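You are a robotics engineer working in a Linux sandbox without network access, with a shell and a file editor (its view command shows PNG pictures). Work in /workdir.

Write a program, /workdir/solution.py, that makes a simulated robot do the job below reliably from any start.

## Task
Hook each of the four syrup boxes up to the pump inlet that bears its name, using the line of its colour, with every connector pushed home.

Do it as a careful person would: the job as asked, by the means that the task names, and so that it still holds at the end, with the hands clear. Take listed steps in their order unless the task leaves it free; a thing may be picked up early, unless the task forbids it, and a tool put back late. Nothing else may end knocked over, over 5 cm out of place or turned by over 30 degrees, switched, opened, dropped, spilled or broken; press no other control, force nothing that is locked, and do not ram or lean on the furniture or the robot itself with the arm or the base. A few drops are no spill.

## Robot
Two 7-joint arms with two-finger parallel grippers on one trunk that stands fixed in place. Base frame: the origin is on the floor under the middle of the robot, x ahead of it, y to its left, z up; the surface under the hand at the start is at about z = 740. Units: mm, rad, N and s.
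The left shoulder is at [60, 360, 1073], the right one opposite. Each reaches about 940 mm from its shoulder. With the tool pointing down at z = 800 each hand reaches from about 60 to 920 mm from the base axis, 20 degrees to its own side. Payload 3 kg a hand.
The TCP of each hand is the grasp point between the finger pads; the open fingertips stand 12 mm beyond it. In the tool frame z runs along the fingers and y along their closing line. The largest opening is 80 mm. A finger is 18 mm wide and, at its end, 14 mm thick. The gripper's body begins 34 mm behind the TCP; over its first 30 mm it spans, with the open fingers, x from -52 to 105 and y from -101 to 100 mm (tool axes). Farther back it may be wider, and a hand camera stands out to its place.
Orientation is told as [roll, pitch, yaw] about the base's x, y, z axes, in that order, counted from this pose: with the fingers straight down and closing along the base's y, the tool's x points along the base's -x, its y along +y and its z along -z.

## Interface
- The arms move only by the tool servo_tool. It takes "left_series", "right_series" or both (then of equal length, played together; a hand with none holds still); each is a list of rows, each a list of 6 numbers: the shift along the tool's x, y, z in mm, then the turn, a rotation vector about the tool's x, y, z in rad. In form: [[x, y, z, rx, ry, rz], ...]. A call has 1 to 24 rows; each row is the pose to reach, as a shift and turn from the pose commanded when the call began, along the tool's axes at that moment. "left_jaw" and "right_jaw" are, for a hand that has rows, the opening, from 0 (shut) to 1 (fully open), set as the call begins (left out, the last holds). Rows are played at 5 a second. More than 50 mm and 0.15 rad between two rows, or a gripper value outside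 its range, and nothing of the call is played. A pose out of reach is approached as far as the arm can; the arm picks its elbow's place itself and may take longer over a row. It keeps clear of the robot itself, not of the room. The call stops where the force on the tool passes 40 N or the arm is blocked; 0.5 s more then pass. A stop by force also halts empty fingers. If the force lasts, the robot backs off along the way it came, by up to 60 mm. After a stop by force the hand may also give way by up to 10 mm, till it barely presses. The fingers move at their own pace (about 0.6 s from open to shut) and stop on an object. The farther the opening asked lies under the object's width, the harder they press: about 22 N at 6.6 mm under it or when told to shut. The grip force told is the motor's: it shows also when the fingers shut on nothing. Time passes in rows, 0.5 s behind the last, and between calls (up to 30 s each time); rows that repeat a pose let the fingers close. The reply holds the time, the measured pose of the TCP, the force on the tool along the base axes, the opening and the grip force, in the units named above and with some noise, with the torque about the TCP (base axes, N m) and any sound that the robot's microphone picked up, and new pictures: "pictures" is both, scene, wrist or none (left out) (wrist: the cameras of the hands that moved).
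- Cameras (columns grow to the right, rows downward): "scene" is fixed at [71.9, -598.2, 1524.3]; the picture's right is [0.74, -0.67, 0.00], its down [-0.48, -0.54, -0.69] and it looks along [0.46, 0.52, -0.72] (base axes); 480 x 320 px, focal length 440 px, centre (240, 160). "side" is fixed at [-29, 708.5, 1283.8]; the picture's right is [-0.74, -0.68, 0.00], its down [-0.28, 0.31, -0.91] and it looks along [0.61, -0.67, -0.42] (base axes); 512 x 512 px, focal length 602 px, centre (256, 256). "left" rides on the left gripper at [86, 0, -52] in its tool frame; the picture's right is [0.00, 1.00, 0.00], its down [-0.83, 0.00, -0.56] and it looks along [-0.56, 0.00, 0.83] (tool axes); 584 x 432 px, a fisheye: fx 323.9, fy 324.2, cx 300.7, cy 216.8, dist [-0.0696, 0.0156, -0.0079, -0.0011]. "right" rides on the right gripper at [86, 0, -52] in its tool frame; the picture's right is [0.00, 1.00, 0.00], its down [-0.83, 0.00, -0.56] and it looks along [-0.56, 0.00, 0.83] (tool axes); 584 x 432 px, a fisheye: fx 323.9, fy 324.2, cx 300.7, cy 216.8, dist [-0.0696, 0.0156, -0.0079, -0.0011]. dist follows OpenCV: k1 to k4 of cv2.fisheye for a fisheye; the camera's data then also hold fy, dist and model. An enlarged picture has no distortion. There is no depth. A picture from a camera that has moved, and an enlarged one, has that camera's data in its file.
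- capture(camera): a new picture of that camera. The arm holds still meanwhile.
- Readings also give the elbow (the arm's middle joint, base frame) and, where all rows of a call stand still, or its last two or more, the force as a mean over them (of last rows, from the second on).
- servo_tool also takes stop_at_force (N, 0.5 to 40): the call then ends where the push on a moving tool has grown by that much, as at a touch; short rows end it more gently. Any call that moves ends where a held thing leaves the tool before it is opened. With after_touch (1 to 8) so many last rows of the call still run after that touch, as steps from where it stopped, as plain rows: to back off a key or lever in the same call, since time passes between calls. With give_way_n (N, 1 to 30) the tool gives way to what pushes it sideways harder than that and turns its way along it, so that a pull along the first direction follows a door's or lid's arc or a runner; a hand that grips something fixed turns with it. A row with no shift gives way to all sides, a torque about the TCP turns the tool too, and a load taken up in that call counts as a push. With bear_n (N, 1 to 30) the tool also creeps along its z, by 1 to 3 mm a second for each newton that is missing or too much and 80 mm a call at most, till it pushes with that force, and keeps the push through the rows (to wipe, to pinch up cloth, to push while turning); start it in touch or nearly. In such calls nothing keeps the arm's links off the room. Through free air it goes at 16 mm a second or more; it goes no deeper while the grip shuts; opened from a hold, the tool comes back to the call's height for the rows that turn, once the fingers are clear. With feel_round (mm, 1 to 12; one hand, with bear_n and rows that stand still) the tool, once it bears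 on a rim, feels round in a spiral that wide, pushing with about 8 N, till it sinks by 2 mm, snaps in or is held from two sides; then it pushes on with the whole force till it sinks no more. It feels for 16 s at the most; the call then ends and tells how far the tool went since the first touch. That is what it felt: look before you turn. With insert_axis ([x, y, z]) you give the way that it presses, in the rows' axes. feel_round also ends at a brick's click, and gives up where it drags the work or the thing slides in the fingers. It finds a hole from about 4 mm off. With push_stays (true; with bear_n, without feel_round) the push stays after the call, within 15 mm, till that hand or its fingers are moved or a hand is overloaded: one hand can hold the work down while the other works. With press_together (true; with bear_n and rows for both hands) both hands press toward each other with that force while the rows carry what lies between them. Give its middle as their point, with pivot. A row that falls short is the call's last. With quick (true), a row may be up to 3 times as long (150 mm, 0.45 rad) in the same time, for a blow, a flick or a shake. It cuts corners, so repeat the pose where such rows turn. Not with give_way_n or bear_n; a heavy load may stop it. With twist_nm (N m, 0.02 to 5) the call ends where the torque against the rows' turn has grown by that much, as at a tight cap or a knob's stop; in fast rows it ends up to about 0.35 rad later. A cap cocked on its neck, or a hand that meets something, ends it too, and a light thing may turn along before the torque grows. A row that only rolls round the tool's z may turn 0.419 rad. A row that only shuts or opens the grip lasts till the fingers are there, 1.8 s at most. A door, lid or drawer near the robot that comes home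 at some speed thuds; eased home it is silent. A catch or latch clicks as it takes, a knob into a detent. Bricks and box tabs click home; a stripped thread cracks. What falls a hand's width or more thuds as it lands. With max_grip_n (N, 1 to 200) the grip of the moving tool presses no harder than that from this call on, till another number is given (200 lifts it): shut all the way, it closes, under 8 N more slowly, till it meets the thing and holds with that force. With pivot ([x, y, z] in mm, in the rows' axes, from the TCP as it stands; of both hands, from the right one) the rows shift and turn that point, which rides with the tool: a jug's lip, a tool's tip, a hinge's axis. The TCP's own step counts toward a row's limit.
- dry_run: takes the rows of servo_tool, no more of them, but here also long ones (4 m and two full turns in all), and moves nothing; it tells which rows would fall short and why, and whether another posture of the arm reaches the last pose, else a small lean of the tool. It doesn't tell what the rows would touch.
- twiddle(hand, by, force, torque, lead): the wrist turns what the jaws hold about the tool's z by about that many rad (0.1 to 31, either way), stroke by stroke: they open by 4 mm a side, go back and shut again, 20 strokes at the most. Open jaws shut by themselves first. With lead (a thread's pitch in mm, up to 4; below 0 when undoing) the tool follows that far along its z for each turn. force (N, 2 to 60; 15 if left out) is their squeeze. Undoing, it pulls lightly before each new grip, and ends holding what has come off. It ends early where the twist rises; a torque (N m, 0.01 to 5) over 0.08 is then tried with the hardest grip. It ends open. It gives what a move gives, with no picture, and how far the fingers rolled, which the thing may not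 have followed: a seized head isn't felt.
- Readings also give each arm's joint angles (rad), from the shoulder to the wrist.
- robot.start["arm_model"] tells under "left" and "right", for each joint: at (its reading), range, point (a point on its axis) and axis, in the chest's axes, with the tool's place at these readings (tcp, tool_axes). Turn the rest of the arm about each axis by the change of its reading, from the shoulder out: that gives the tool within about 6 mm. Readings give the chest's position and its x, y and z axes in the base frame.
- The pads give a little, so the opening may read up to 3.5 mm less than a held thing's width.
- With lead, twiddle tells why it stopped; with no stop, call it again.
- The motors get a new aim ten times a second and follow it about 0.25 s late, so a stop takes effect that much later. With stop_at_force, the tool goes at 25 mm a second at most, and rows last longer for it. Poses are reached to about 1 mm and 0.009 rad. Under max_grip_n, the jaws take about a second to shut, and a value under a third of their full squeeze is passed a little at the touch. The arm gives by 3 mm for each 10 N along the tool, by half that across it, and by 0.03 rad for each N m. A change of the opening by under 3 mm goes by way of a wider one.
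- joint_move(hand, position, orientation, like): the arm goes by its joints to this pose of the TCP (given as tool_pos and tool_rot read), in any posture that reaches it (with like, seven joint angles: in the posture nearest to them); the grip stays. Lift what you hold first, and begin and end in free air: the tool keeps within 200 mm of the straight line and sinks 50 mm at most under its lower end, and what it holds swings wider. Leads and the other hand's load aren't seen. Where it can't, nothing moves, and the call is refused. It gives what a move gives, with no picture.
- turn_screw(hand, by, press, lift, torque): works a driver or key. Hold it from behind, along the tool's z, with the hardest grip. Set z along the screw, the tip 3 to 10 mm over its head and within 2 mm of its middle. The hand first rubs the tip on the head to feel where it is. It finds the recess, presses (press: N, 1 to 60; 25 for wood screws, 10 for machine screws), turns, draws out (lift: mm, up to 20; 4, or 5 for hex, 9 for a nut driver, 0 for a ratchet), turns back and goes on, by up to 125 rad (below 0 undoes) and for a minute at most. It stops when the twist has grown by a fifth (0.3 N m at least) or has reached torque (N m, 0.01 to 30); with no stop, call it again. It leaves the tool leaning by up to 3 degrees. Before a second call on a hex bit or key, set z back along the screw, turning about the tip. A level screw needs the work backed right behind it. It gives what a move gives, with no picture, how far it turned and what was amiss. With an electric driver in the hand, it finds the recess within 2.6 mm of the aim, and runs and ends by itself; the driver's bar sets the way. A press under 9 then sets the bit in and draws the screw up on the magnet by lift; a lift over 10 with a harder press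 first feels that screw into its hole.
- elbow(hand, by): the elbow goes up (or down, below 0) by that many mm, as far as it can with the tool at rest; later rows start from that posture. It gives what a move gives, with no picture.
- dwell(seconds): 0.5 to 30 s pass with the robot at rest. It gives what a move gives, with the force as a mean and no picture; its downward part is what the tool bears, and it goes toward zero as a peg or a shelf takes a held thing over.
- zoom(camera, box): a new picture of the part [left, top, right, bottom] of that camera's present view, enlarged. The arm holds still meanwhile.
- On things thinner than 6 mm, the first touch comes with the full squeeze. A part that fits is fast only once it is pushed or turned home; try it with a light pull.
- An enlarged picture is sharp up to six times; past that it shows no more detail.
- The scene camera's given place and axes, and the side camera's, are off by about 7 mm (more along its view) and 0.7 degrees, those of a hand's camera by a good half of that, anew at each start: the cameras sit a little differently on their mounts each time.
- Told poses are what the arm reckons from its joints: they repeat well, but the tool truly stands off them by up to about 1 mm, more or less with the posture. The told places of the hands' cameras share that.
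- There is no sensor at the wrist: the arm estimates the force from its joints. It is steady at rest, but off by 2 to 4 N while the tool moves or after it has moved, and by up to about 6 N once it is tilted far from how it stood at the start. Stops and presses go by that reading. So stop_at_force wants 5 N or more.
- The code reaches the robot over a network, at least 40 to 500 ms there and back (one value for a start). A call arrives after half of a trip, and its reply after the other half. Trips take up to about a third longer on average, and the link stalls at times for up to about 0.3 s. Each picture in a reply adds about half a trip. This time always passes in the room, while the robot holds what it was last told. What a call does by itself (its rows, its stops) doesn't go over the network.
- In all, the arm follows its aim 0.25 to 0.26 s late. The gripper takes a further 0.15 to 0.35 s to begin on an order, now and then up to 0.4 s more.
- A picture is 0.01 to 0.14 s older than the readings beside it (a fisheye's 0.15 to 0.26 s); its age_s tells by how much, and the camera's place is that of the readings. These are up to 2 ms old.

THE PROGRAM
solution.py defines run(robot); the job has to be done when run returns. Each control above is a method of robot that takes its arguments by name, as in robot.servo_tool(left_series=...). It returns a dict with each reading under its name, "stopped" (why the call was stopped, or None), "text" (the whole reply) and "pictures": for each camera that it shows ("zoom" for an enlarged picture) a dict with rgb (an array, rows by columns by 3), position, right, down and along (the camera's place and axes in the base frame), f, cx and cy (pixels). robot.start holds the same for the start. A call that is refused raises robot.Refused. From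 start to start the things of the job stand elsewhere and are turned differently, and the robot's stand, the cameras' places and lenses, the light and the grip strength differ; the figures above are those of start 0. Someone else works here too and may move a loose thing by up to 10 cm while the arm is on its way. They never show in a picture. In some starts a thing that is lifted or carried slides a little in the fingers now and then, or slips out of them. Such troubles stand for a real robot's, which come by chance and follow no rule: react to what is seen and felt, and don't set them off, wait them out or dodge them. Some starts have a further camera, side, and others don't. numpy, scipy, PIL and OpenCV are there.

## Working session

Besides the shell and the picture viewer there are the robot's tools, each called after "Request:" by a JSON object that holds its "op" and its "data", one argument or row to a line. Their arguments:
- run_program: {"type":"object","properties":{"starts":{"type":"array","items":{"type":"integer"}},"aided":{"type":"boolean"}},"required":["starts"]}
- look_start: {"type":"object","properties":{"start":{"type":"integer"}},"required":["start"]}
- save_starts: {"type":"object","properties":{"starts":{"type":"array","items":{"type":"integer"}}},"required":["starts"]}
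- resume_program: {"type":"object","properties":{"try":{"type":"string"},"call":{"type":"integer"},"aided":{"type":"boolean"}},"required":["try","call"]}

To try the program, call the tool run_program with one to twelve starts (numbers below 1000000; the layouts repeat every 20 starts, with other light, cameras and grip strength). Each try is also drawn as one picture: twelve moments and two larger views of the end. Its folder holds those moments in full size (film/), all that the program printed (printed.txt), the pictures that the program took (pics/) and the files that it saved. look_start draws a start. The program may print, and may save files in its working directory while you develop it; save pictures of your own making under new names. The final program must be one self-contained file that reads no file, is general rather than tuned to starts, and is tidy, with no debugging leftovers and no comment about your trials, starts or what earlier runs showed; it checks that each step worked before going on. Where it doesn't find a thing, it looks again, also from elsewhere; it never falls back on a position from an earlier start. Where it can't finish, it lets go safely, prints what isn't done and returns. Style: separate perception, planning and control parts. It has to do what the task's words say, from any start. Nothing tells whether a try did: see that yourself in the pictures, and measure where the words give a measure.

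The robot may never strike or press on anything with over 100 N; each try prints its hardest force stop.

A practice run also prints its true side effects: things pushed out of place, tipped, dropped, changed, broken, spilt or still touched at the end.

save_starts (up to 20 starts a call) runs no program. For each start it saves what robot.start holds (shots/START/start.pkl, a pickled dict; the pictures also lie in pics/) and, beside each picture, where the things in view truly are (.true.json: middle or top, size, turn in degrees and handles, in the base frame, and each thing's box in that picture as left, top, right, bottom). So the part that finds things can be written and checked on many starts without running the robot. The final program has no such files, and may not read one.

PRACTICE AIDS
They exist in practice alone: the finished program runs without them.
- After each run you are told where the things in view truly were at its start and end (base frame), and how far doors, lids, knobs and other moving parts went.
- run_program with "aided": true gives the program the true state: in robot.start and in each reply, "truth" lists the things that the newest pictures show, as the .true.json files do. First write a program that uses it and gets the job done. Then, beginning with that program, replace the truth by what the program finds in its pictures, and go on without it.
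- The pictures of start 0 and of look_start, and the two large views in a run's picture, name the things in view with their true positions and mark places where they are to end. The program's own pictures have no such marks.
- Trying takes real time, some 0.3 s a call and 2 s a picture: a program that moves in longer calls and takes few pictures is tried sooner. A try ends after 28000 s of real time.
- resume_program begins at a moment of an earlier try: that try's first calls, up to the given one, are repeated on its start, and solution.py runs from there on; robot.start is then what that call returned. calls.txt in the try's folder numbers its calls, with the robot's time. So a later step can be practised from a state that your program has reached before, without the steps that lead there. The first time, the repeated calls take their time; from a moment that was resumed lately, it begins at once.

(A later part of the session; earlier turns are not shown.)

```bash
cd /workdir && cat dev/p2_view.py dev/p3_rings.py dev/p4_lines.py
```

```text
# ======================================================================================
# Perception
# ======================================================================================

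class View:
    """A picture of a hand camera, with the camera's mounting error taken out."""

    def __init__(self, picture, tool, mount=np.zeros(6), white=None, opening=80.0):
        self.picture, self.tool, self.white, self.opening = picture, tool, white, opening
        self.rgb = np.asarray(picture["rgb"], np.float32)
        self.focal = np.array([picture["f"], picture.get("fy", picture["f"])], float)
        self.centre = np.array([picture["cx"], picture["cy"]], float) - 0.5
        self.dist = np.asarray(picture["dist"], float) if picture.get("model") == "fisheye" else None
        told = np.array([picture["right"], picture["down"], picture["along"]], float).T
        u, _, vt = np.linalg.svd(told)
        self.told = Pose(np.asarray(picture["position"], float), u @ vt)
        self.camera = self.mounted(mount)

    def mounted(self, mount):
        return Pose(self.told.p + self.tool.R @ mount[:3], turn(self.tool.R @ mount[3:]) @ self.told.R)

    @cached_property
    def smoothed(self):
        return cv2.GaussianBlur(self.rgb, (0, 0), 1.2)

    def project(self, points):
        local = self.camera.to_local(points)
        if self.dist is None:
            return self.centre + self.focal * local[..., :2] / np.maximum(local[..., 2:], 1e-3)
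        off_axis = np.hypot(local[..., 0], local[..., 1]) + 1e-9
        angle = np.minimum(np.arctan2(off_axis, local[..., 2]), 1.45)
        bent = angle * np.polyval(np.r_[self.dist[::-1], 1.0], angle * angle)
        return self.centre + self.focal * local[..., :2] * (bent / off_axis)[..., None]

    def shows(self, pixels, border=2):
        height, width = self.rgb.shape[:2]
        u, v = pixels[..., 0], pixels[..., 1]
        inside = (u >= border) & (u < width - border) & (v >= border) & (v < height - border)
        if self.dist is not None:
            inside &= np.linalg.norm((pixels - self.centre) / self.focal, axis=-1) < 0.95
        return inside

    def sample(self, pixels, image=None):
        image = self.rgb if image is None else image
        flat = np.asarray(pixels, np.float32).reshape(-1, 2)
        count = len(flat)
        flat = np.pad(flat, ((0, -count % 1024), (0, 0))).reshape(-1, 1024, 2)
        values = cv2.remap(image, flat, None, cv2.INTER_LINEAR, borderMode=cv2.BORDER_REPLICATE)
        return values.reshape((-1,) + image.shape[2:])[:count].reshape(pixels.shape[:-1] + image.shape[2:])

    def mm_per_pixel(self, point):
        return float(np.linalg.norm(point - self.camera.p) / self.focal[0])

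    def at_height(self, points, z):
        """The points at height z on the lines of sight through the given points."""
        rays = points - self.camera.p
        return self.camera.p + rays * ((z - self.camera.p[2]) / rays[..., 2])[..., None]

    def past_hand(self, points):
        """False for the points that the camera's own hand hides."""
        eye = self.tool.to_local(self.camera.p)
        ray = self.tool.to_local(points) - eye
        ahead = np.maximum(-ray[..., 0], 1e-6)
        z = eye[2] + ray[..., 2] * (eye[0] - 10.0) / ahead
        y = np.abs(eye[1] + ray[..., 1] * eye[0] / ahead) - self.opening / 2
        return (z > 14.0) | ((z > -28.0) & ((y < -6.0) | (y > 28.0 - 0.5 * z)))


def log_colour(rgb):
    return np.log(np.asarray(rgb, np.float32) + 6.0)


def chroma(rgb, white):
    """Colours without their brightness, taken against the colour of the table."""
    tint = log_colour(rgb) - log_colour(white)
    return tint - tint.mean(-1, keepdims=True)


def hue_purity_depth(rgb, white):
    """Hue in degrees, purity and depth of colours, taken against the colour of the table."""
    tint = log_colour(rgb) - log_colour(white)
    depth = -tint.min(-1)
    hue = np.degrees(np.arctan2(tint[..., 1] - tint[..., 2], tint[..., 0] - tint[..., 1]))
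    return hue, np.ptp(tint, axis=-1) / np.maximum(depth, 0.15), depth


def step_along(profiles, offsets):
    """Place and height of the steepest rise of each profile."""
    slope = np.diff(profiles, axis=1)
    middles = (offsets[1:] + offsets[:-1]) / 2
    width = max(2, len(middles) // 6)
    summed = cv2.GaussianBlur(slope.astype(np.float32), (0, 1), width / 2, borderType=cv2.BORDER_CONSTANT)
    place = np.argmax(summed, axis=1).astype(float)
    index = np.arange(len(middles))
    for _ in range(3):
        weight = np.maximum(slope, 0) * np.clip(1.5 * width + 1 - np.abs(index - place[:, None]), 0, 1)
        place = (weight @ index + 1e-6 * place) / (weight.sum(1) + 1e-6)
    return np.interp(place, index, middles), weight.sum(1)


# ---- Ports ---------------------------------------------------------------------------

@dataclass
class Ring:
    """The coloured ring round a port; the pose's x points into the port."""
    pose: Pose
    rgb: np.ndarray
    backing: np.ndarray
    support: float
    hollow: bool

    def port(self, white):
        """The port that has such a ring: boxes are of brown card, the pump is grey."""
        hue, purity, _ = hue_purity_depth(self.rgb, white)
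        if purity < 0.2:
            return None
        colour = "green" if hue > 100 else "red" if hue < 30 else "orange" if purity > 0.63 else "brown"
        tint = log_colour(self.backing) - log_colour(white)
        return Port("box" if tint[0] - tint[2] > 0.35 else "pump", colour)


def circle(radius, angles):
    return np.stack(np.broadcast_arrays(0.0, radius * np.cos(angles), radius * np.sin(angles)), -1)


def ring_candidates(view, xs, ys, most=14):
    """Places at port height where the picture shows an even ring on an even, unlike backing."""
    grid = grid_of(xs, ys, PORT_Z)[:, :, 0]
    pixels = view.project(grid)
    usable = view.shows(pixels, 8) & view.past_hand(grid) & (grid[..., 0] > view.camera.p[0] + 60)
    if not usable.any():
        return []
    image = cv2.GaussianBlur(log_colour(view.rgb), (0, 0), 0.7)
    points, pixels = grid[usable], pixels[usable]
    upward = view.project(points + UP) - pixels
    angles = np.arange(10) * np.pi / 5
    pattern = np.r_[circle(14.5, angles), circle(24.5, angles), circle(7.0, angles[::2]), circle(0.0, angles[:1])]
    best, best_yaw = np.zeros(usable.shape, np.float32), np.zeros(usable.shape)
    for yaw in np.radians([-30, -15, 0, 15, 30]):
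        across = view.project(points + heading(yaw + np.pi / 2)) - pixels
        spots = pixels[:, None] + pattern[None, :, 1:2] * across[:, None] + pattern[None, :, 2:3] * upward[:, None]
        values = view.sample(spots, image)
        ring, backing, middle = values[:, :10], values[:, 10:20], values[:, 20:]
        contrast = np.linalg.norm(ring.mean(1) - backing.mean(1), axis=-1)
        hollow = np.linalg.norm(middle - ring.mean(1, keepdims=True), axis=-1).mean(1)
        spread = np.sqrt(ring.var(1).sum(-1)) + np.sqrt(backing.var(1).sum(-1))
        score = np.zeros(usable.shape, np.float32)
        score[usable] = np.minimum(contrast, 2.0 * hollow) / (spread + 0.06)
        best_yaw[score > best] = yaw
        best = np.maximum(best, score)
    peaks = np.argwhere((best == cv2.dilate(best, np.ones((11, 11)))) & (best > 0.7))
    peaks = sorted(map(tuple, peaks), key=lambda at: -best[at])[:most]
    return [level_pose(grid[at], best_yaw[at]) for at in peaks]


def ring_edges(view, pose, reach):
    """Points of the ring's outer edge near where `pose` has it, and the ring's two colours."""
    angles = np.arange(48) * np.pi / 24
    offsets = np.linspace(-reach, reach, 25)
    points = pose.to_world(circle(RING_OUTER + offsets[None, :], angles[:, None]))
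    pixels = view.project(points)
    seen = view.shows(pixels).all(1) & view.past_hand(points[:, 12])
    if seen.sum() < 16:
        return None
    inner = view.sample(view.project(pose.to_world(circle(14.5, angles[seen]))))
    outer = view.sample(view.project(pose.to_world(circle(25.0, angles[seen]))))
    backing = np.median(outer, 0)
    odd = np.linalg.norm(outer - backing, axis=1)
    rgb = np.median(inner[odd <= np.percentile(odd, 65)], 0)
    change = backing - rgb
    size = change @ change + 1e-6
    values = view.sample(pixels[seen]) - rgb
    profiles = values @ change / size
    place, height = step_along(profiles, offsets)
    foreign = np.linalg.norm(values - np.clip(profiles, -0.3, 1.3)[..., None] * change, axis=-1).max(1)
    good = (height > 0.45) & (height < 1.8) & (foreign < 0.45 * np.sqrt(size) + 6)
    return pose.to_world(circle(RING_OUTER + place[good], angles[seen][good])), rgb, backing


def fit_ring(view, guess, height_sigma=0.3, yaw_sigma=0.5, reach=5.0):
    """The ring near `guess`, fitted to its outer edge, or None where there is none."""
    eye = view.camera.p
    pixel = view.mm_per_pixel(guess.p)
    noise = 0.1 + 0.3 * pixel
    start = np.r_[guess.p, guess.yaw, 0.0]
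    sigma = np.array([30.0, 30.0, height_sigma, yaw_sigma, 0.03 + 0.3 * pixel])
    x = start.copy()
    for width in (reach, max(3.0, 3 * pixel), max(1.5, 2.5 * pixel)):
        found = ring_edges(view, level_pose(x[:3], x[3]), width)
        if found is None or len(found[0]) < 14:
            return None
        rays = found[0] - eye

        def misfit(x):
            normal = heading(x[3])
            hits = eye + rays * ((x[:3] - eye) @ normal / (rays @ normal))[:, None]
            return np.r_[(np.linalg.norm(hits - x[:3], axis=1) - RING_OUTER - x[4]) / noise, (x - start) / sigma]

        x = least_squares(misfit, x, loss="soft_l1", x_scale=[1, 1, 1, 0.05, 1], max_nfev=20).x
    support = np.sum(np.abs(misfit(x)[:len(rays)]) < 2.0) / 48
    pose = level_pose(x[:3], x[3])
    middle = view.sample(view.project(pose.to_world(circle(np.array([[3.0], [7.2]]), np.arange(12) * np.pi / 6))))
    hollow = np.median(np.linalg.norm(middle - found[1], axis=-1), axis=1).max()
    contrast = np.linalg.norm(found[2] - found[1])
    if support < 0.3 or contrast < 8 or abs(wrap(x[3])) > 1.2:
        return None
    return Ring(pose, found[1], found[2], support, hollow > 0.3 * contrast)


def find_rings(view, near=None, radius=130.0):
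    """All rings in the picture, or those within `radius` of a point."""
    if near is None:
        xs, ys = np.arange(340.0, 860.0, 3.0), np.arange(-660.0, 660.0, 3.0)
    else:
        xs, ys = (np.arange(c - radius, c + radius, 3.0) for c in near[:2])
    rings = []
    for guess in ring_candidates(view, xs, ys):
        ring = fit_ring(view, guess)
        if ring and ring.hollow and ring.support > 0.65:
            if all(np.linalg.norm(ring.pose.p - other.pose.p) > 25 for other in rings):
                rings.append(ring)
    return rings


Sighting = namedtuple("Sighting", "view port pose")


def sight_ports(view, near=None):
    named = [(ring.port(view.white), ring.pose) for ring in find_rings(view, near)]
    return [Sighting(view, port, pose) for port, pose in named if port]


def agreeing(sightings, port, within=20.0):
    """The largest group of sightings that have the port in one place; the latest such group."""
    seen = [s for s in reversed(sightings) if s.port == port]
    groups = [[s for s in seen if np.linalg.norm(s.pose.p - one.pose.p) < within] for one in seen]
    return max(groups, key=len, default=[])


def between_fingers(views):
    """The point midway between the open fingers' dark pads, in the frame of the camera that took the pictures."""
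    view, brightest = views[0], np.max([view.rgb.mean(-1) for view in views], 0)
    offsets, heights = np.linspace(-9.0, 9.0, 49), np.arange(-4.0, 7.0)
    edges = []
    for side in (-1.0, 1.0):
        lines = view.tool.to_world(grid_of(-9.0, side * (40.0 - offsets), heights)[0].swapaxes(0, 1))
        profiles = view.sample(view.project(lines), brightest)
        dark = np.percentile(profiles, 15)
        edges.append(side * step_along(np.minimum(profiles, dark + 45.0), offsets)[0])
    return view.camera.to_local(view.tool.to_world([-9.0, -np.median(np.mean(edges, 0)), heights.mean()]))


def fit_mount(views, sightings):
    """The shift and turn of a camera on its hand with which it sees each port in one place, and the fingers alike."""
    groups = [group for group in (agreeing(sightings, port) for port in PORTS) if len(group) > 1]
    middle = between_fingers(views)

    def misfit(x):
        places = x[6:].reshape(-1, 3)
        aside = views[0].tool.to_local(views[0].mounted(x[:6]).to_world(middle))[1:2]
        parts = [x[:3] / 4.0, x[3:6] / 0.008, (places[:, 2] - PORT_Z) / 0.5, np.tile(aside / 0.15, 8)]
        for group, place in zip(groups, places):
            for view, _, pose in group:
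                local = view.mounted(x[:6]).to_local(place)
                parts.append((local - unit(view.camera.to_local(pose.p)) * np.linalg.norm(local)) / 0.2)
        return np.concatenate(parts)

    start = np.r_[np.zeros(6), np.ravel([group[0].pose.p for group in groups])]
    scale = np.r_[np.ones(3), np.full(3, 0.003), np.ones(3 * len(groups))]
    return least_squares(misfit, start, loss="soft_l1", x_scale=scale).x[:6]


def remounted(sighting, mount):
    old = sighting.view
    view = View(old.picture, old.tool, mount, old.white)
    place = view.at_height(view.camera.to_world(old.camera.to_local(sighting.pose.p)), PORT_Z)
    return Sighting(view, sighting.port, Pose(place, sighting.pose.R))


def median_pose(poses):
    return level_pose(np.median([pose.p for pose in poses], 0), np.median([pose.yaw for pose in poses]))


Block = namedtuple("Block", "name face width depth height")


def blocks_of(ports):
    """The boxes and the pump, from the poses of their ports."""
    blocks = [Block(port, pose, BOX_WIDTH, BOX_DEPTH, BOX_HEIGHT) for port, pose in ports.items() if port.kind == "box"]
    inlets = [pose for port, pose in ports.items() if port.kind == "pump"]
    middle = level_pose(np.mean([pose.p for pose in inlets], 0), np.median([pose.yaw for pose in inlets]))
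    return blocks + [Block("pump", middle, PUMP_WIDTH, PUMP_DEPTH, PUMP_HEIGHT)]


def corners_of(block, margin=0.0):
    half, foot = block.width / 2 + margin, TABLE_Z - block.face.p[2]
    local = product((-margin, block.depth + margin), (-half, half), (foot, foot + block.height + margin))
    return block.face.to_world(list(local))


# ---- Lines ---------------------------------------------------------------------------

LYING_Z = TABLE_Z + BODY_HALF[2]
LEAST_SCORE = 1.1


@dataclass(eq=False)
class Connector:
    colour: str
    pose: Pose


def line_colours(rgb, white):
    """For each pixel the index of the line's colour that it shows, or -1."""
    hue, purity, depth = hue_purity_depth(rgb, white)
    warm = (hue > -45) & (hue < 100)
    kinds = {"green": (hue >= 100) & (purity > 0.3), "brown": warm & (purity > 0.16) & (purity <= 0.62),
             "red": (hue > -45) & (hue < 30) & (purity > 0.62), "orange": warm & (hue >= 30) & (purity > 0.62)}
    return np.select([kinds[colour] & (depth > 0.25) for colour in COLOURS], range(len(COLOURS)), -1)


class TopView:
    """The table as a picture shows it, laid out at one pixel a millimetre."""

    def __init__(self, view, xs, ys, blocks):
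        self.view = view
        self.points = grid_of(xs, ys, LYING_Z)[:, :, 0]
        self.origin = self.points[0, 0, :2]
        pixels = view.project(self.points)
        hidden = np.zeros(pixels.shape[:2], np.uint8)
        for block in blocks:
            shadow = self.cells(view.at_height(corners_of(block, 3.0), LYING_Z))
            cv2.fillConvexPoly(hidden, cv2.convexHull(shadow[:, ::-1].astype(np.int32)), 1)
        seen = view.shows(pixels) & view.past_hand(self.points) & (hidden == 0)
        rgb = cv2.GaussianBlur(view.sample(pixels), (0, 0), 0.7)
        coarse = np.where(seen[..., None], rgb, view.white)[::4, ::4].astype(np.uint8)
        ground = cv2.resize(cv2.medianBlur(coarse, 17), rgb.shape[1::-1])
        self.colours = np.where(seen, line_colours(rgb, ground), -1)

    def cells(self, points):
        return np.rint(points[..., :2] - self.origin).astype(int)

    def read(self, image, points):
        cells = np.clip(self.cells(points), 0, np.array(image.shape) - 1)
        return image[cells[..., 0], cells[..., 1]]

    def tube_points(self, colour):
        mask = (self.colours == COLOURS.index(colour)).astype(np.uint8)
        return self.points[cv2.morphologyEx(mask, cv2.MORPH_OPEN, np.ones((4, 4))) > 0]

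    def connectors(self, colour):
        """Rough poses of what looks like a connector of this colour, each with a score."""
        mask = (self.colours == COLOURS.index(colour)).astype(np.uint8)
        glare = binary_fill_holes(mask) & (cv2.morphologyEx(mask, cv2.MORPH_CLOSE, np.ones((17, 17))) > 0)
        mask = (glare | (mask > 0)).astype(np.float32)
        filled = cv2.GaussianBlur(mask, (0, 0), 7.0)
        peaks = np.argwhere((filled == cv2.dilate(filled, np.ones((31, 31)))) & (filled > 0.55))
        body = grid_of(np.arange(-14.0, 15, 4), np.arange(-9.0, 10, 3), 0.0)
        flanks = grid_of(np.arange(-12.0, 13, 4), [-18.0, 18.0], 0.0)
        tail = grid_of(np.arange(-46.0, -32, 2), [-1.0, 1.0], 0.0)
        collar = grid_of([-26.0, -24.0], [-2.0, 2.0], 0.0)
        found = []
        for peak in peaks[np.argsort(-filled[tuple(peaks.T)])[:8]]:
            poses = [level_pose(self.points[tuple(peak)], yaw) for yaw in np.radians(np.arange(0, 360, 3))]
            shares = [[self.read(mask, pose.to_world(part)).mean() for part in (body, flanks, tail, collar)]
                      for pose in poses]
            scores = np.array(shares) @ [1.5, -1.0, 1.0, -0.5]
            scores = (2 * scores + np.roll(scores, 1) + np.roll(scores, -1)) / 4
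            found.append((scores.max(), Connector(colour, poses[int(np.argmax(scores))])))
        return found


def outline_of(view, pose):
    """Points of the body's sharp core whose rounding makes its outline, and their outward ways in the picture."""
    core = np.array(list(product((-1, 1), repeat=3))) * BODY_CORE
    pixels = view.project(pose.to_world(core))
    hull = cv2.convexHull(pixels.astype(np.float32), returnPoints=False)[:, 0]
    edges = pixels[np.roll(hull, -1)] - pixels[hull]
    outward = unit(edges[:, ::-1] * [1, -1])
    outward *= np.sign(np.sum(outward * (pixels[hull] - pixels.mean(0))))
    scale = view.mm_per_pixel(pose.p)
    points, normals = [], []
    for i, j, edge, normal, before in zip(hull, np.roll(hull, -1), edges, outward, np.roll(outward, 1, 0)):
        corner = np.linspace(0.0, 1.0, 2 + int(np.linalg.norm(normal - before) * BODY_ROUNDING))[1:-1]
        side = np.linspace(0.0, 1.0, 2 + int(np.linalg.norm(edge) * scale / 1.2))
        points += [core[i]] * len(corner) + [core[i] + share * (core[j] - core[i]) for share in side]
        normals += [unit(before + share * (normal - before)) for share in corner] + [normal] * len(side)
    points, normals = np.array(points), np.array(normals)
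    rim = outline_pixels(view, pose, points, normals)
    keep = view.shows(rim, 6)
    for start, end, radius in ((BODY_HALF[0], SPIGOT_END, SPIGOT_RADIUS), (-BODY_HALF[0], COLLAR_END - 12, COLLAR_RADIUS)):
        axis = view.project(pose.to_world(np.outer(np.linspace(start, end, 12), [1, 0, 0])))
        keep &= np.linalg.norm(rim[:, None] - axis, axis=-1).min(1) * scale > radius + 1.0
    return points[keep], normals[keep]


def outline_pixels(view, pose, points, normals):
    world = pose.to_world(points)
    return view.project(world) + normals * BODY_ROUNDING * view.focal[0] / view.camera.to_local(world)[:, 2:]


def body_pixels(view, pose):
    return view.sample(view.project(pose.to_world(grid_of(np.arange(-13.0, 14, 2), np.arange(-9.0, 10, 2), 4.0)))).reshape(-1, 3)


def outline_edges(view, pose, reach):
    """Where the body's colour ends near the outline that `pose` gives it, and how many points were tried."""
    points, normals = outline_of(view, pose)
    rim = outline_pixels(view, pose, points, normals)
    offsets = np.linspace(-reach, reach, 25) / view.mm_per_pixel(pose.p)
    if len(points) < 20:
        return points[:0], normals[:0], rim[:0], 20
    inside = chroma(body_pixels(view, pose), view.white)
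    own = unit(np.linalg.norm(inside, axis=1) @ inside + 1e-9)
    colours = chroma(view.sample(rim[:, None] + offsets[:, None] * normals[:, None], view.smoothed), view.white)
    alike = colours @ own
    unlike = np.linalg.norm(colours - alike[..., None] * own, axis=-1)
    plain = 0.5 * max(np.median(alike.max(1)), 0.3)
    place, height = step_along(-np.clip((alike - 2.0 * np.maximum(unlike - 0.15, 0)) / plain, 0, 1), offsets)
    good = height > 0.4
    return points[good], normals[good], (rim + place[:, None] * normals)[good], len(points)


def fit_body(views, guess, sigma):
    """The pose of a connector's body from its outline in enlarged pictures, and the share of that which fits.

    `sigma` tells how far the height, the pitch and the roll may be from those of the guess. The first
    of two pictures may be off sideways by a little.
    """
    def posed(x, view=None):
        return tilted_pose(x[:3] + np.r_[x[6:], 0.0] * (view is views[0] and len(views) > 1), *x[3:6])

    def gaps(x):
        return np.concatenate([np.sum((outline_pixels(view, posed(x, view), points, normals) - edge) * normals, 1)
                               * view.mm_per_pixel(x[:3]) for view, (points, normals, edge, _) in zip(views, matches)])

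    def misfit(x):
        gap = gaps(x)
        damped = np.sign(gap) * np.sqrt(np.log1p((gap / scale) ** 2)) * scale
        return np.r_[damped / 0.5, (x - start) / np.r_[20.0, 20.0, sigma[0], 0.5, sigma[1:], 0.6, 0.6]]

    x = start = np.r_[guess.p, guess.yaw, guess.pitch, np.arctan2(guess.R[2, 1], guess.R[2, 2]), 0.0, 0.0]
    for reach in (6.0, 4.0, 2.5, 1.5):
        matches, scale = [outline_edges(view, posed(x, view), reach) for view in views], 0.3 * reach
        x = least_squares(misfit, x, x_scale=[1, 1, 1, 0.05, 0.05, 0.05, 1, 1], max_nfev=15).x
    return posed(x), np.sum(np.abs(gaps(x)) < 0.6) / sum(match[-1] for match in matches)


def resting_height(pose):
    """The height at which a body so turned touches the table."""
    return TABLE_Z + BODY_ROUNDING + np.abs(pose.R[2]) @ (BODY_HALF - BODY_ROUNDING)


def shows_colour(view, pose, colour):
    return np.mean(line_colours(body_pixels(view, pose), view.white) == COLOURS.index(colour)) > 0.3


def find_again(view, connector, blocks):
    """The connector in a picture from nearly above it, or None where it isn't about where it was."""
    xs, ys = (centre + np.arange(-80.0, 81.0) for centre in connector.pose.p[:2])
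    found = [(score, guess) for score, guess in TopView(view, xs, ys, blocks).connectors(connector.colour)
             if score > LEAST_SCORE and apart(guess.pose, connector.pose) < 25.0]
    if not found:
        return None
    guess = max(found, key=lambda entry: entry[0])[1]
    pose, support = fit_body([view], guess.pose, (0.02, 0.001, 0.3))
    return Connector(guess.colour, level_pose(pose.p, pose.yaw)) if support > 0.4 else None


def exact_pose(above, close, rough):
    """How a connector lies, from a picture from above and a slanting one; it may be propped up on a tube."""
    best, most = rough, 0.45
    for rise, roll in product((0.0, 5.0, 12.0, 20.0), (0.0, 0.5, -0.5)):
        if most < 0.8:
            guess = tilted_pose(above.at_height(rough.p, LYING_Z + rise), rough.yaw, 0.0, roll)
            pose, support = fit_body([above, close], guess, (5.0, 0.15, 0.3))
            if support > most and pose.p[2] > resting_height(pose) - 3.5:
                best, most = pose, support + 0.03
    if best is not rough and best.p[2] < LYING_Z + 2.5:
        return fit_body([above, close], level_pose([*best.p[:2], LYING_Z], best.yaw), (0.02, 0.001, 0.001))[0]
    return at_height(best, max(best.p[2], resting_height(best)))


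def gap_to_seat(view, port, port_pose, roll):
    """How far a port's connector stands out from its seat in a picture from above, or None without one."""
    guesses = [seat(port_pose, roll + twist).along(-out) for out in (1.0, 7.0) for twist in (-0.3, 0.0, 0.3)]
    pose, support = max((fit_body([view], guess, (0.3, 0.02, 0.3)) for guess in guesses), key=lambda fit: fit[1])
    off = seat(port_pose).to_local(pose.p)
    return -off[0] if support > 0.4 and abs(off[1]) < 6.0 and shows_colour(view, pose, port.colour) else None


def tube_heights(view, points, seats):
    """Puts points of a tube where they are on their lines of sight: it hangs from its plugged ends."""
    levels = np.arange(PORT_Z, TABLE_Z + TUBE_RADIUS, -4.2)
    placed = view.at_height(points, levels[-1])
    collars = np.reshape([pose.along(COLLAR_END).p[:2] for pose in seats], (-1, 1, 2))
    for z in levels[-2::-1]:
        trial = view.at_height(points, z)
        distance = np.linalg.norm(trial[:, :2] - collars, axis=-1).min(0, initial=np.inf)
        raised = hanging_height(distance) >= z - 2.1
        placed[raised] = trial[raised]
    return placed


def hanging_height(distance):
    """Height of a tube at this distance from its plugged end."""
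    share = np.clip(distance / 150.0, 0.0, 1.0)
    return PORT_Z - (PORT_Z - TABLE_Z - TUBE_RADIUS) * share * share * (3 - 2 * share)


@dataclass
class Scene:
    ports: dict
    plugged: set
    loose: list
    tubes: dict
    area: np.ndarray
```

```bash
cd /workdir && cat dev/x_dev.py dev/build.sh dev/ed.py dev/t_common.py
```

```text
# ---- dev logging (not part of the final program) ----
import pickle as _pk, traceback as _tb, time as _time
np.set_printoptions(precision=1, suppress=True, linewidth=200)
_LOG = []; _LINES = []; _T = [0.0]
def _fmt(x):
    if isinstance(x, Pose): return 'P(%.1f %.1f %.1f y%.1f p%.1f r%.0f)' % (*x.p, np.degrees(x.yaw), np.degrees(x.pitch), np.degrees(np.arctan2(x.R[2, 1], x.R[2, 2])))
    if isinstance(x, (Connector, Plug, Shift, Nudge, Drag)): return type(x).__name__ + '(' + ' '.join(_fmt(v) for v in vars(x).values()) + ')'
    if isinstance(x, Port): return x.kind + ':' + x.colour
    if isinstance(x, Ring): return 'Ring(%s s%.2f)' % (_fmt(x.pose), x.support)
    if isinstance(x, Hand): return x.name
    if isinstance(x, Scene): return 'Scene(' + '; '.join('%s %.0f %.0f y%.0f' % (c.colour, *c.pose.p[:2], np.degrees(c.pose.yaw)) for c in x.loose) + ')'
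    if isinstance(x, (tuple, list)): return '[' + ' '.join(_fmt(v) for v in x[:8]) + ']'
    if isinstance(x, View): return 'view'
    if isinstance(x, float): return '%.2f' % x
    return str(x)[:80]
def _note(*a): _LINES.append('%3d ' % len(_LOG) + ' '.join(str(x) for x in a))
def _true(rep):
    try:
        pic = rep['pictures']['zoom']; out = []
        for t in rep.get('truth') or []:
            if 'connector' in t['name']:
                c = np.array(t['centre']); d = c - pic['position']; z = d @ pic['along']
                u, v = pic['cx'] + pic['f'] * (d @ pic['right']) / z, pic['cy'] + pic['f'] * (d @ pic['down']) / z
                out.append((np.hypot(u - 292, v - 292), 'TRUE %s %s y%.0f' % (t['name'].split()[0], c, np.degrees(wrap(np.radians(t['yaw'] + 90))))))
        return min(out)[1] if out else ''
    except Exception as e: return repr(e) + str(rep.get('truth'))[:200]
class _Proxy:
    def __init__(s, r): s.r = r; s.start = r.start; s.Refused = r.Refused
    def __getattr__(s, name):
        def f(**kw):
            rep = getattr(s.r, name)(**kw)
            _LOG.append((name, kw, {k: ({c: {a: b for a, b in p.items() if a != 'rgb'} for c, p in v.items()} if k == 'pictures' else v) for k, v in rep.items()}))
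            h = 'left' if 'left_series' in kw or kw.get('hand') == 'left' else 'right'
            if name == 'dry_run': _note('  dry', h, rep['text'][:230])
            elif h + '_tool_pos' in rep:
                _note('  %s %s t%.0f n%d' % (name[:5], h[0], rep['time'], len(kw.get(h + '_series', []))), {k: (round(v, 2) if isinstance(v, float) else v) for k, v in kw.items() if 'series' not in k and k not in ('like', 'position', 'orientation', 'insert_axis')} or '', 'p', np.array(rep[h + '_tool_pos']), 'r', np.degrees(rep[h + '_tool_rot']), 'F', np.array(rep[h + '_contact_force']), 'w', rep[h + '_grip_width'], ('HEARD ' + str(rep['heard'])) if rep.get('heard') else '', ('STOP ' + rep['stopped'][:110]) if rep['stopped'] else '')
            else: _note('  ' + name, kw, _true(rep) if name == 'zoom' else '')
            return rep
        return f
def _trace(owner, name, show=lambda a: ''):
    f = getattr(owner, name) if owner else globals()[name]
    def g(*a, **k):
        try: r = f(*a, **k)
        except Setback as e: _note(name, 'SETBACK', e); raise
        _note(name, show(a), '->', _fmt(r)); return r
    setattr(owner, name, g) if owner else globals().__setitem__(name, g)
for _o, _n in ((Job, 'choose'), (Observer, 'scene'), (Job, 'plug'), (Job, 'shift'), (Job, 'nudge'), (Job, 'drag'), (Job, 'hover'), (Job, 'take_by_collar'), (Observer, 'gap'), (None, 'find_again')): _trace(_o, _n)
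_trace(None, 'fit_mount')
_ph = Job.push_home
def _push_home(hand, seated, grasp): _note('push_home', _fmt(seated), 'tool', _fmt(seated @ grasp)); return _ph(hand, seated, grasp)
Job.push_home = staticmethod(_push_home)
_sv = Observer.survey
def _survey(s):
    r = _sv(s); _note('ports', '; '.join(_fmt(k) + ' ' + _fmt(v) for k, v in s.ports.items())); return r
Observer.survey = _survey
_fb = Observer.find_box
def _find_box(s, hand, port):
    old = s.ports[port]; r = _fb(s, hand, port); _note('find_box', _fmt(port), _fmt(old), '->', _fmt(s.ports[port])); return r
Observer.find_box = _find_box
_HANDS = []
_hi = Hand.__init__
def _hand_init(s, *a): _hi(s, *a); _HANDS.append(s)
Hand.__init__ = _hand_init
_run = run
def run(robot):
    t0 = _time.time()
    try: _run(_Proxy(robot))
    except Exception:
        _note(_tb.format_exc()); print(_tb.format_exc()[-900:])
    finally:
        _note('real %.0f s, cpu %.0f s' % (_time.time() - t0, _time.process_time()))
        if True:
            _pk.dump(({k: v for k, v in robot.start.items() if k != 'pictures'}, _LOG, {h.name: (h.mount, h.white) for h in _HANDS}), open('log.pkl', 'wb')); open('trace.txt', 'w').write('\n'.join(_LINES) + '\n')
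#!/bin/sh
# build.sh [final]
cd /workdir/dev
if [ "$1" = final ]; then cat p[0-9]*.py > ../solution.py; else cat p[0-9]*.py x_dev.py > ../solution.py; fi
python3 -c "import ast;ast.parse(open('../solution.py').read())"
P1,P2,P3,P4,P5,P6=['/workdir/dev/'+f for f in ('p1_base.py','p2_view.py','p3_rings.py','p4_lines.py','p5_plan.py','p6_control.py')]
def sub(p, old, new):
    s=open(p).read(); assert s.count(old)==1, (p, s.count(old), old); open(p,'w').write(s.replace(old,new))
def between(p, a, b, new):
    s=open(p).read(); i=s.index(a); j=s.index(b,i+1) if b else len(s); open(p,'w').write(s[:i]+new+s[j:])
import pickle, glob, time, sys, json, re
src = ''.join(open(f).read() for f in sorted(glob.glob('/workdir/dev/p[0-9]*.py')))
exec(compile(src, 'all', 'exec'), globals())
import util
np.set_printoptions(precision=2, suppress=True, linewidth=170)
def tool_of(rep, h): return Pose(np.array(rep[h + '_tool_pos'], float), Rotation.from_euler('xyz', rep[h + '_tool_rot']).as_matrix() @ TOOL_DOWN)
def true_ports(s):
    out = {}
    for t in util.truth(s):
        if 'box' in t['name']:
            y = np.radians(t['yaw'] + 90); out[t['name'].split()[0]] = (np.array(t['centre']) - 85 * heading(y), np.degrees(y))
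    return out
def survey_views(s, run='006'):
    st = pickle.load(open(f'/workdir/shots/{s}/start.pkl', 'rb'))
    rel = {h: View(st['pictures'][h], tool_of(st, h)).told.inverse() @ tool_of(st, h) for h in HANDS}
    out = []
    for h, rep, pic in pickle.load(open(f'/workdir/runs/{run}_start{s}/log.pkl', 'rb')):
        if pic.get('model') == 'fisheye': tool = View(pic, Pose(np.zeros(3), np.eye(3))).told @ rel[h]
        out.append((h, View(pic, tool)))
    return out
def run_views(folder, refit=False):
    """{call number: (hand, View)} with the mounts fitted in that run."""
    from PIL import Image
    folder = '/workdir/runs/' + folder
    data = pickle.load(open(folder + '/log.pkl', 'rb')); start, log = data[:2]
    cal = data[2] if len(data) > 2 else None
    files = sorted((f for f in glob.glob(folder + '/pics/*.png') if not f.split('/')[-1].startswith('000')), key=lambda f: int(f.split('/')[-1].split('_')[0]))
    out, rd, k = {}, dict(start), 0
    for i, (n, kw, rep) in enumerate(log):
        rd.update(rep)
        for cam, pic in rep.get('pictures', {}).items():
            h = kw.get('camera', cam)
            pic = dict(pic, rgb=np.array(Image.open(files[k]).convert('RGB'))); k += 1
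            if h in HANDS: out[i + 1] = (h, View(pic, tool_of(rd, h), *(cal[h] if cal else ())))
    if refit:
        for h in HANDS:
            vs = [View(v.picture, v.tool, np.zeros(6), v.white) for k, (hh, v) in sorted(out.items())[:8] if hh == h]
            m = fit_mount(vs, sum((sight_ports(v) for v in vs), []))
            for hh, v in out.values():
                if hh == h: v.camera = v.mounted(m)
    return out
def overlay(view, poses, path=None, scale=1):
    im = cv2.resize(view.rgb.astype(np.uint8), None, fx=scale, fy=scale).copy()
    for pose, col in poses:
        pts, nrm = outline_of(view, pose)
        for u, v in (outline_pixels(view, pose, pts, nrm) + 0.5) * scale - 0.5: cv2.circle(im, (int(round(u)), int(round(v))), 1, col, -1)
    if path: cv2.imwrite(path, im[..., ::-1])
    return im
def folder_views(folder, s):
    """[(file number, hand, kind, View)] from a run's pics alone; mounts fitted from its first 8 pictures."""
    st = pickle.load(open(f'/workdir/shots/{s % 20}/start.pkl', 'rb'))
    rel = {h: View(st['pictures'][h], tool_of(st, h)).told.inverse() @ tool_of(st, h) for h in HANDS}
    files = sorted((f for f in glob.glob(f'/workdir/runs/{folder}/pics/*.png') if not f.split('/')[-1].startswith('000')), key=lambda f: int(f.split('/')[-1].split('_')[0]))
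    out = []; last = {}
    for f in files:
        n, kind = f.split('/')[-1][:-4].split('_'); pic = util.load(f)
        if kind in HANDS: h = kind
        else: h = min(last, key=lambda k: np.linalg.norm(last[k] - pic['position'])) if min(np.linalg.norm(last[k] - pic['position']) for k in last) < 2 else h
        if kind in HANDS: last[h] = pic['position']
        out.append((int(n), h, kind, View(pic, View(pic, Pose(np.zeros(3), np.eye(3))).told @ rel[h])))
    for h in HANDS:
        vs = [v for n, hh, k, v in out[:8] if hh == h]
        table = vs[0].project(grid_of(np.arange(350.0, 470, 5), np.arange(-250.0, 250, 5) + vs[0].camera.p[1], TABLE_Z))
        white = np.median(vs[0].sample(table).reshape(-1, 3), 0)
        for v in vs: v.white = white
        m = fit_mount(vs, sum((sight_ports(v) for v in vs), []))
        for n, hh, k, v in out:
            if hh == h: v.white = white; v.camera = v.mounted(m)
    return out
def hovers(path='/workdir/view/hovers.pkl'):
    def mk(e):
        pic, tp, tR, cp, cR, w = e; v = View(dict(pic, rgb=cv2.imdecode(pic['rgb'], 1)), Pose(tp, tR), white=w); v.camera = Pose(cp, cR); return v
    for folder, a, b, h, col, c, yaw, A, B in pickle.load(open(path, 'rb')):
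        yield f'{folder[-2:]}:{b}', h, col, level_pose(c, np.radians(yaw)).along(-1.0), mk(A), mk(B)
def crop(v, poses, centre, mm=32, size=240, label='', gamma=0.65):
    import copy
    p = v.project(centre).astype(int); r = int(mm / v.mm_per_pixel(centre)); w = copy.copy(v); w.rgb = 255 * (v.rgb / 255) ** gamma
    im = np.pad(overlay(w, poses), ((400, 400), (400, 400), (0, 0)))
    im = cv2.resize(im[p[1] + 400 - r:p[1] + 400 + r, p[0] + 400 - r:p[0] + 400 + r], (size, size), interpolation=cv2.INTER_AREA)
    cv2.putText(im, label, (3, 14), 0, 0.45, (0, 0, 255), 1); return im
def sheet(ims, cols, path='/workdir/view/a.png'):
    ims = ims + [ims[0] * 0] * (-len(ims) % cols)
    cv2.imwrite(path, np.vstack([np.hstack(ims[k:k + cols]) for k in range(0, len(ims), cols)])[..., ::-1])
```

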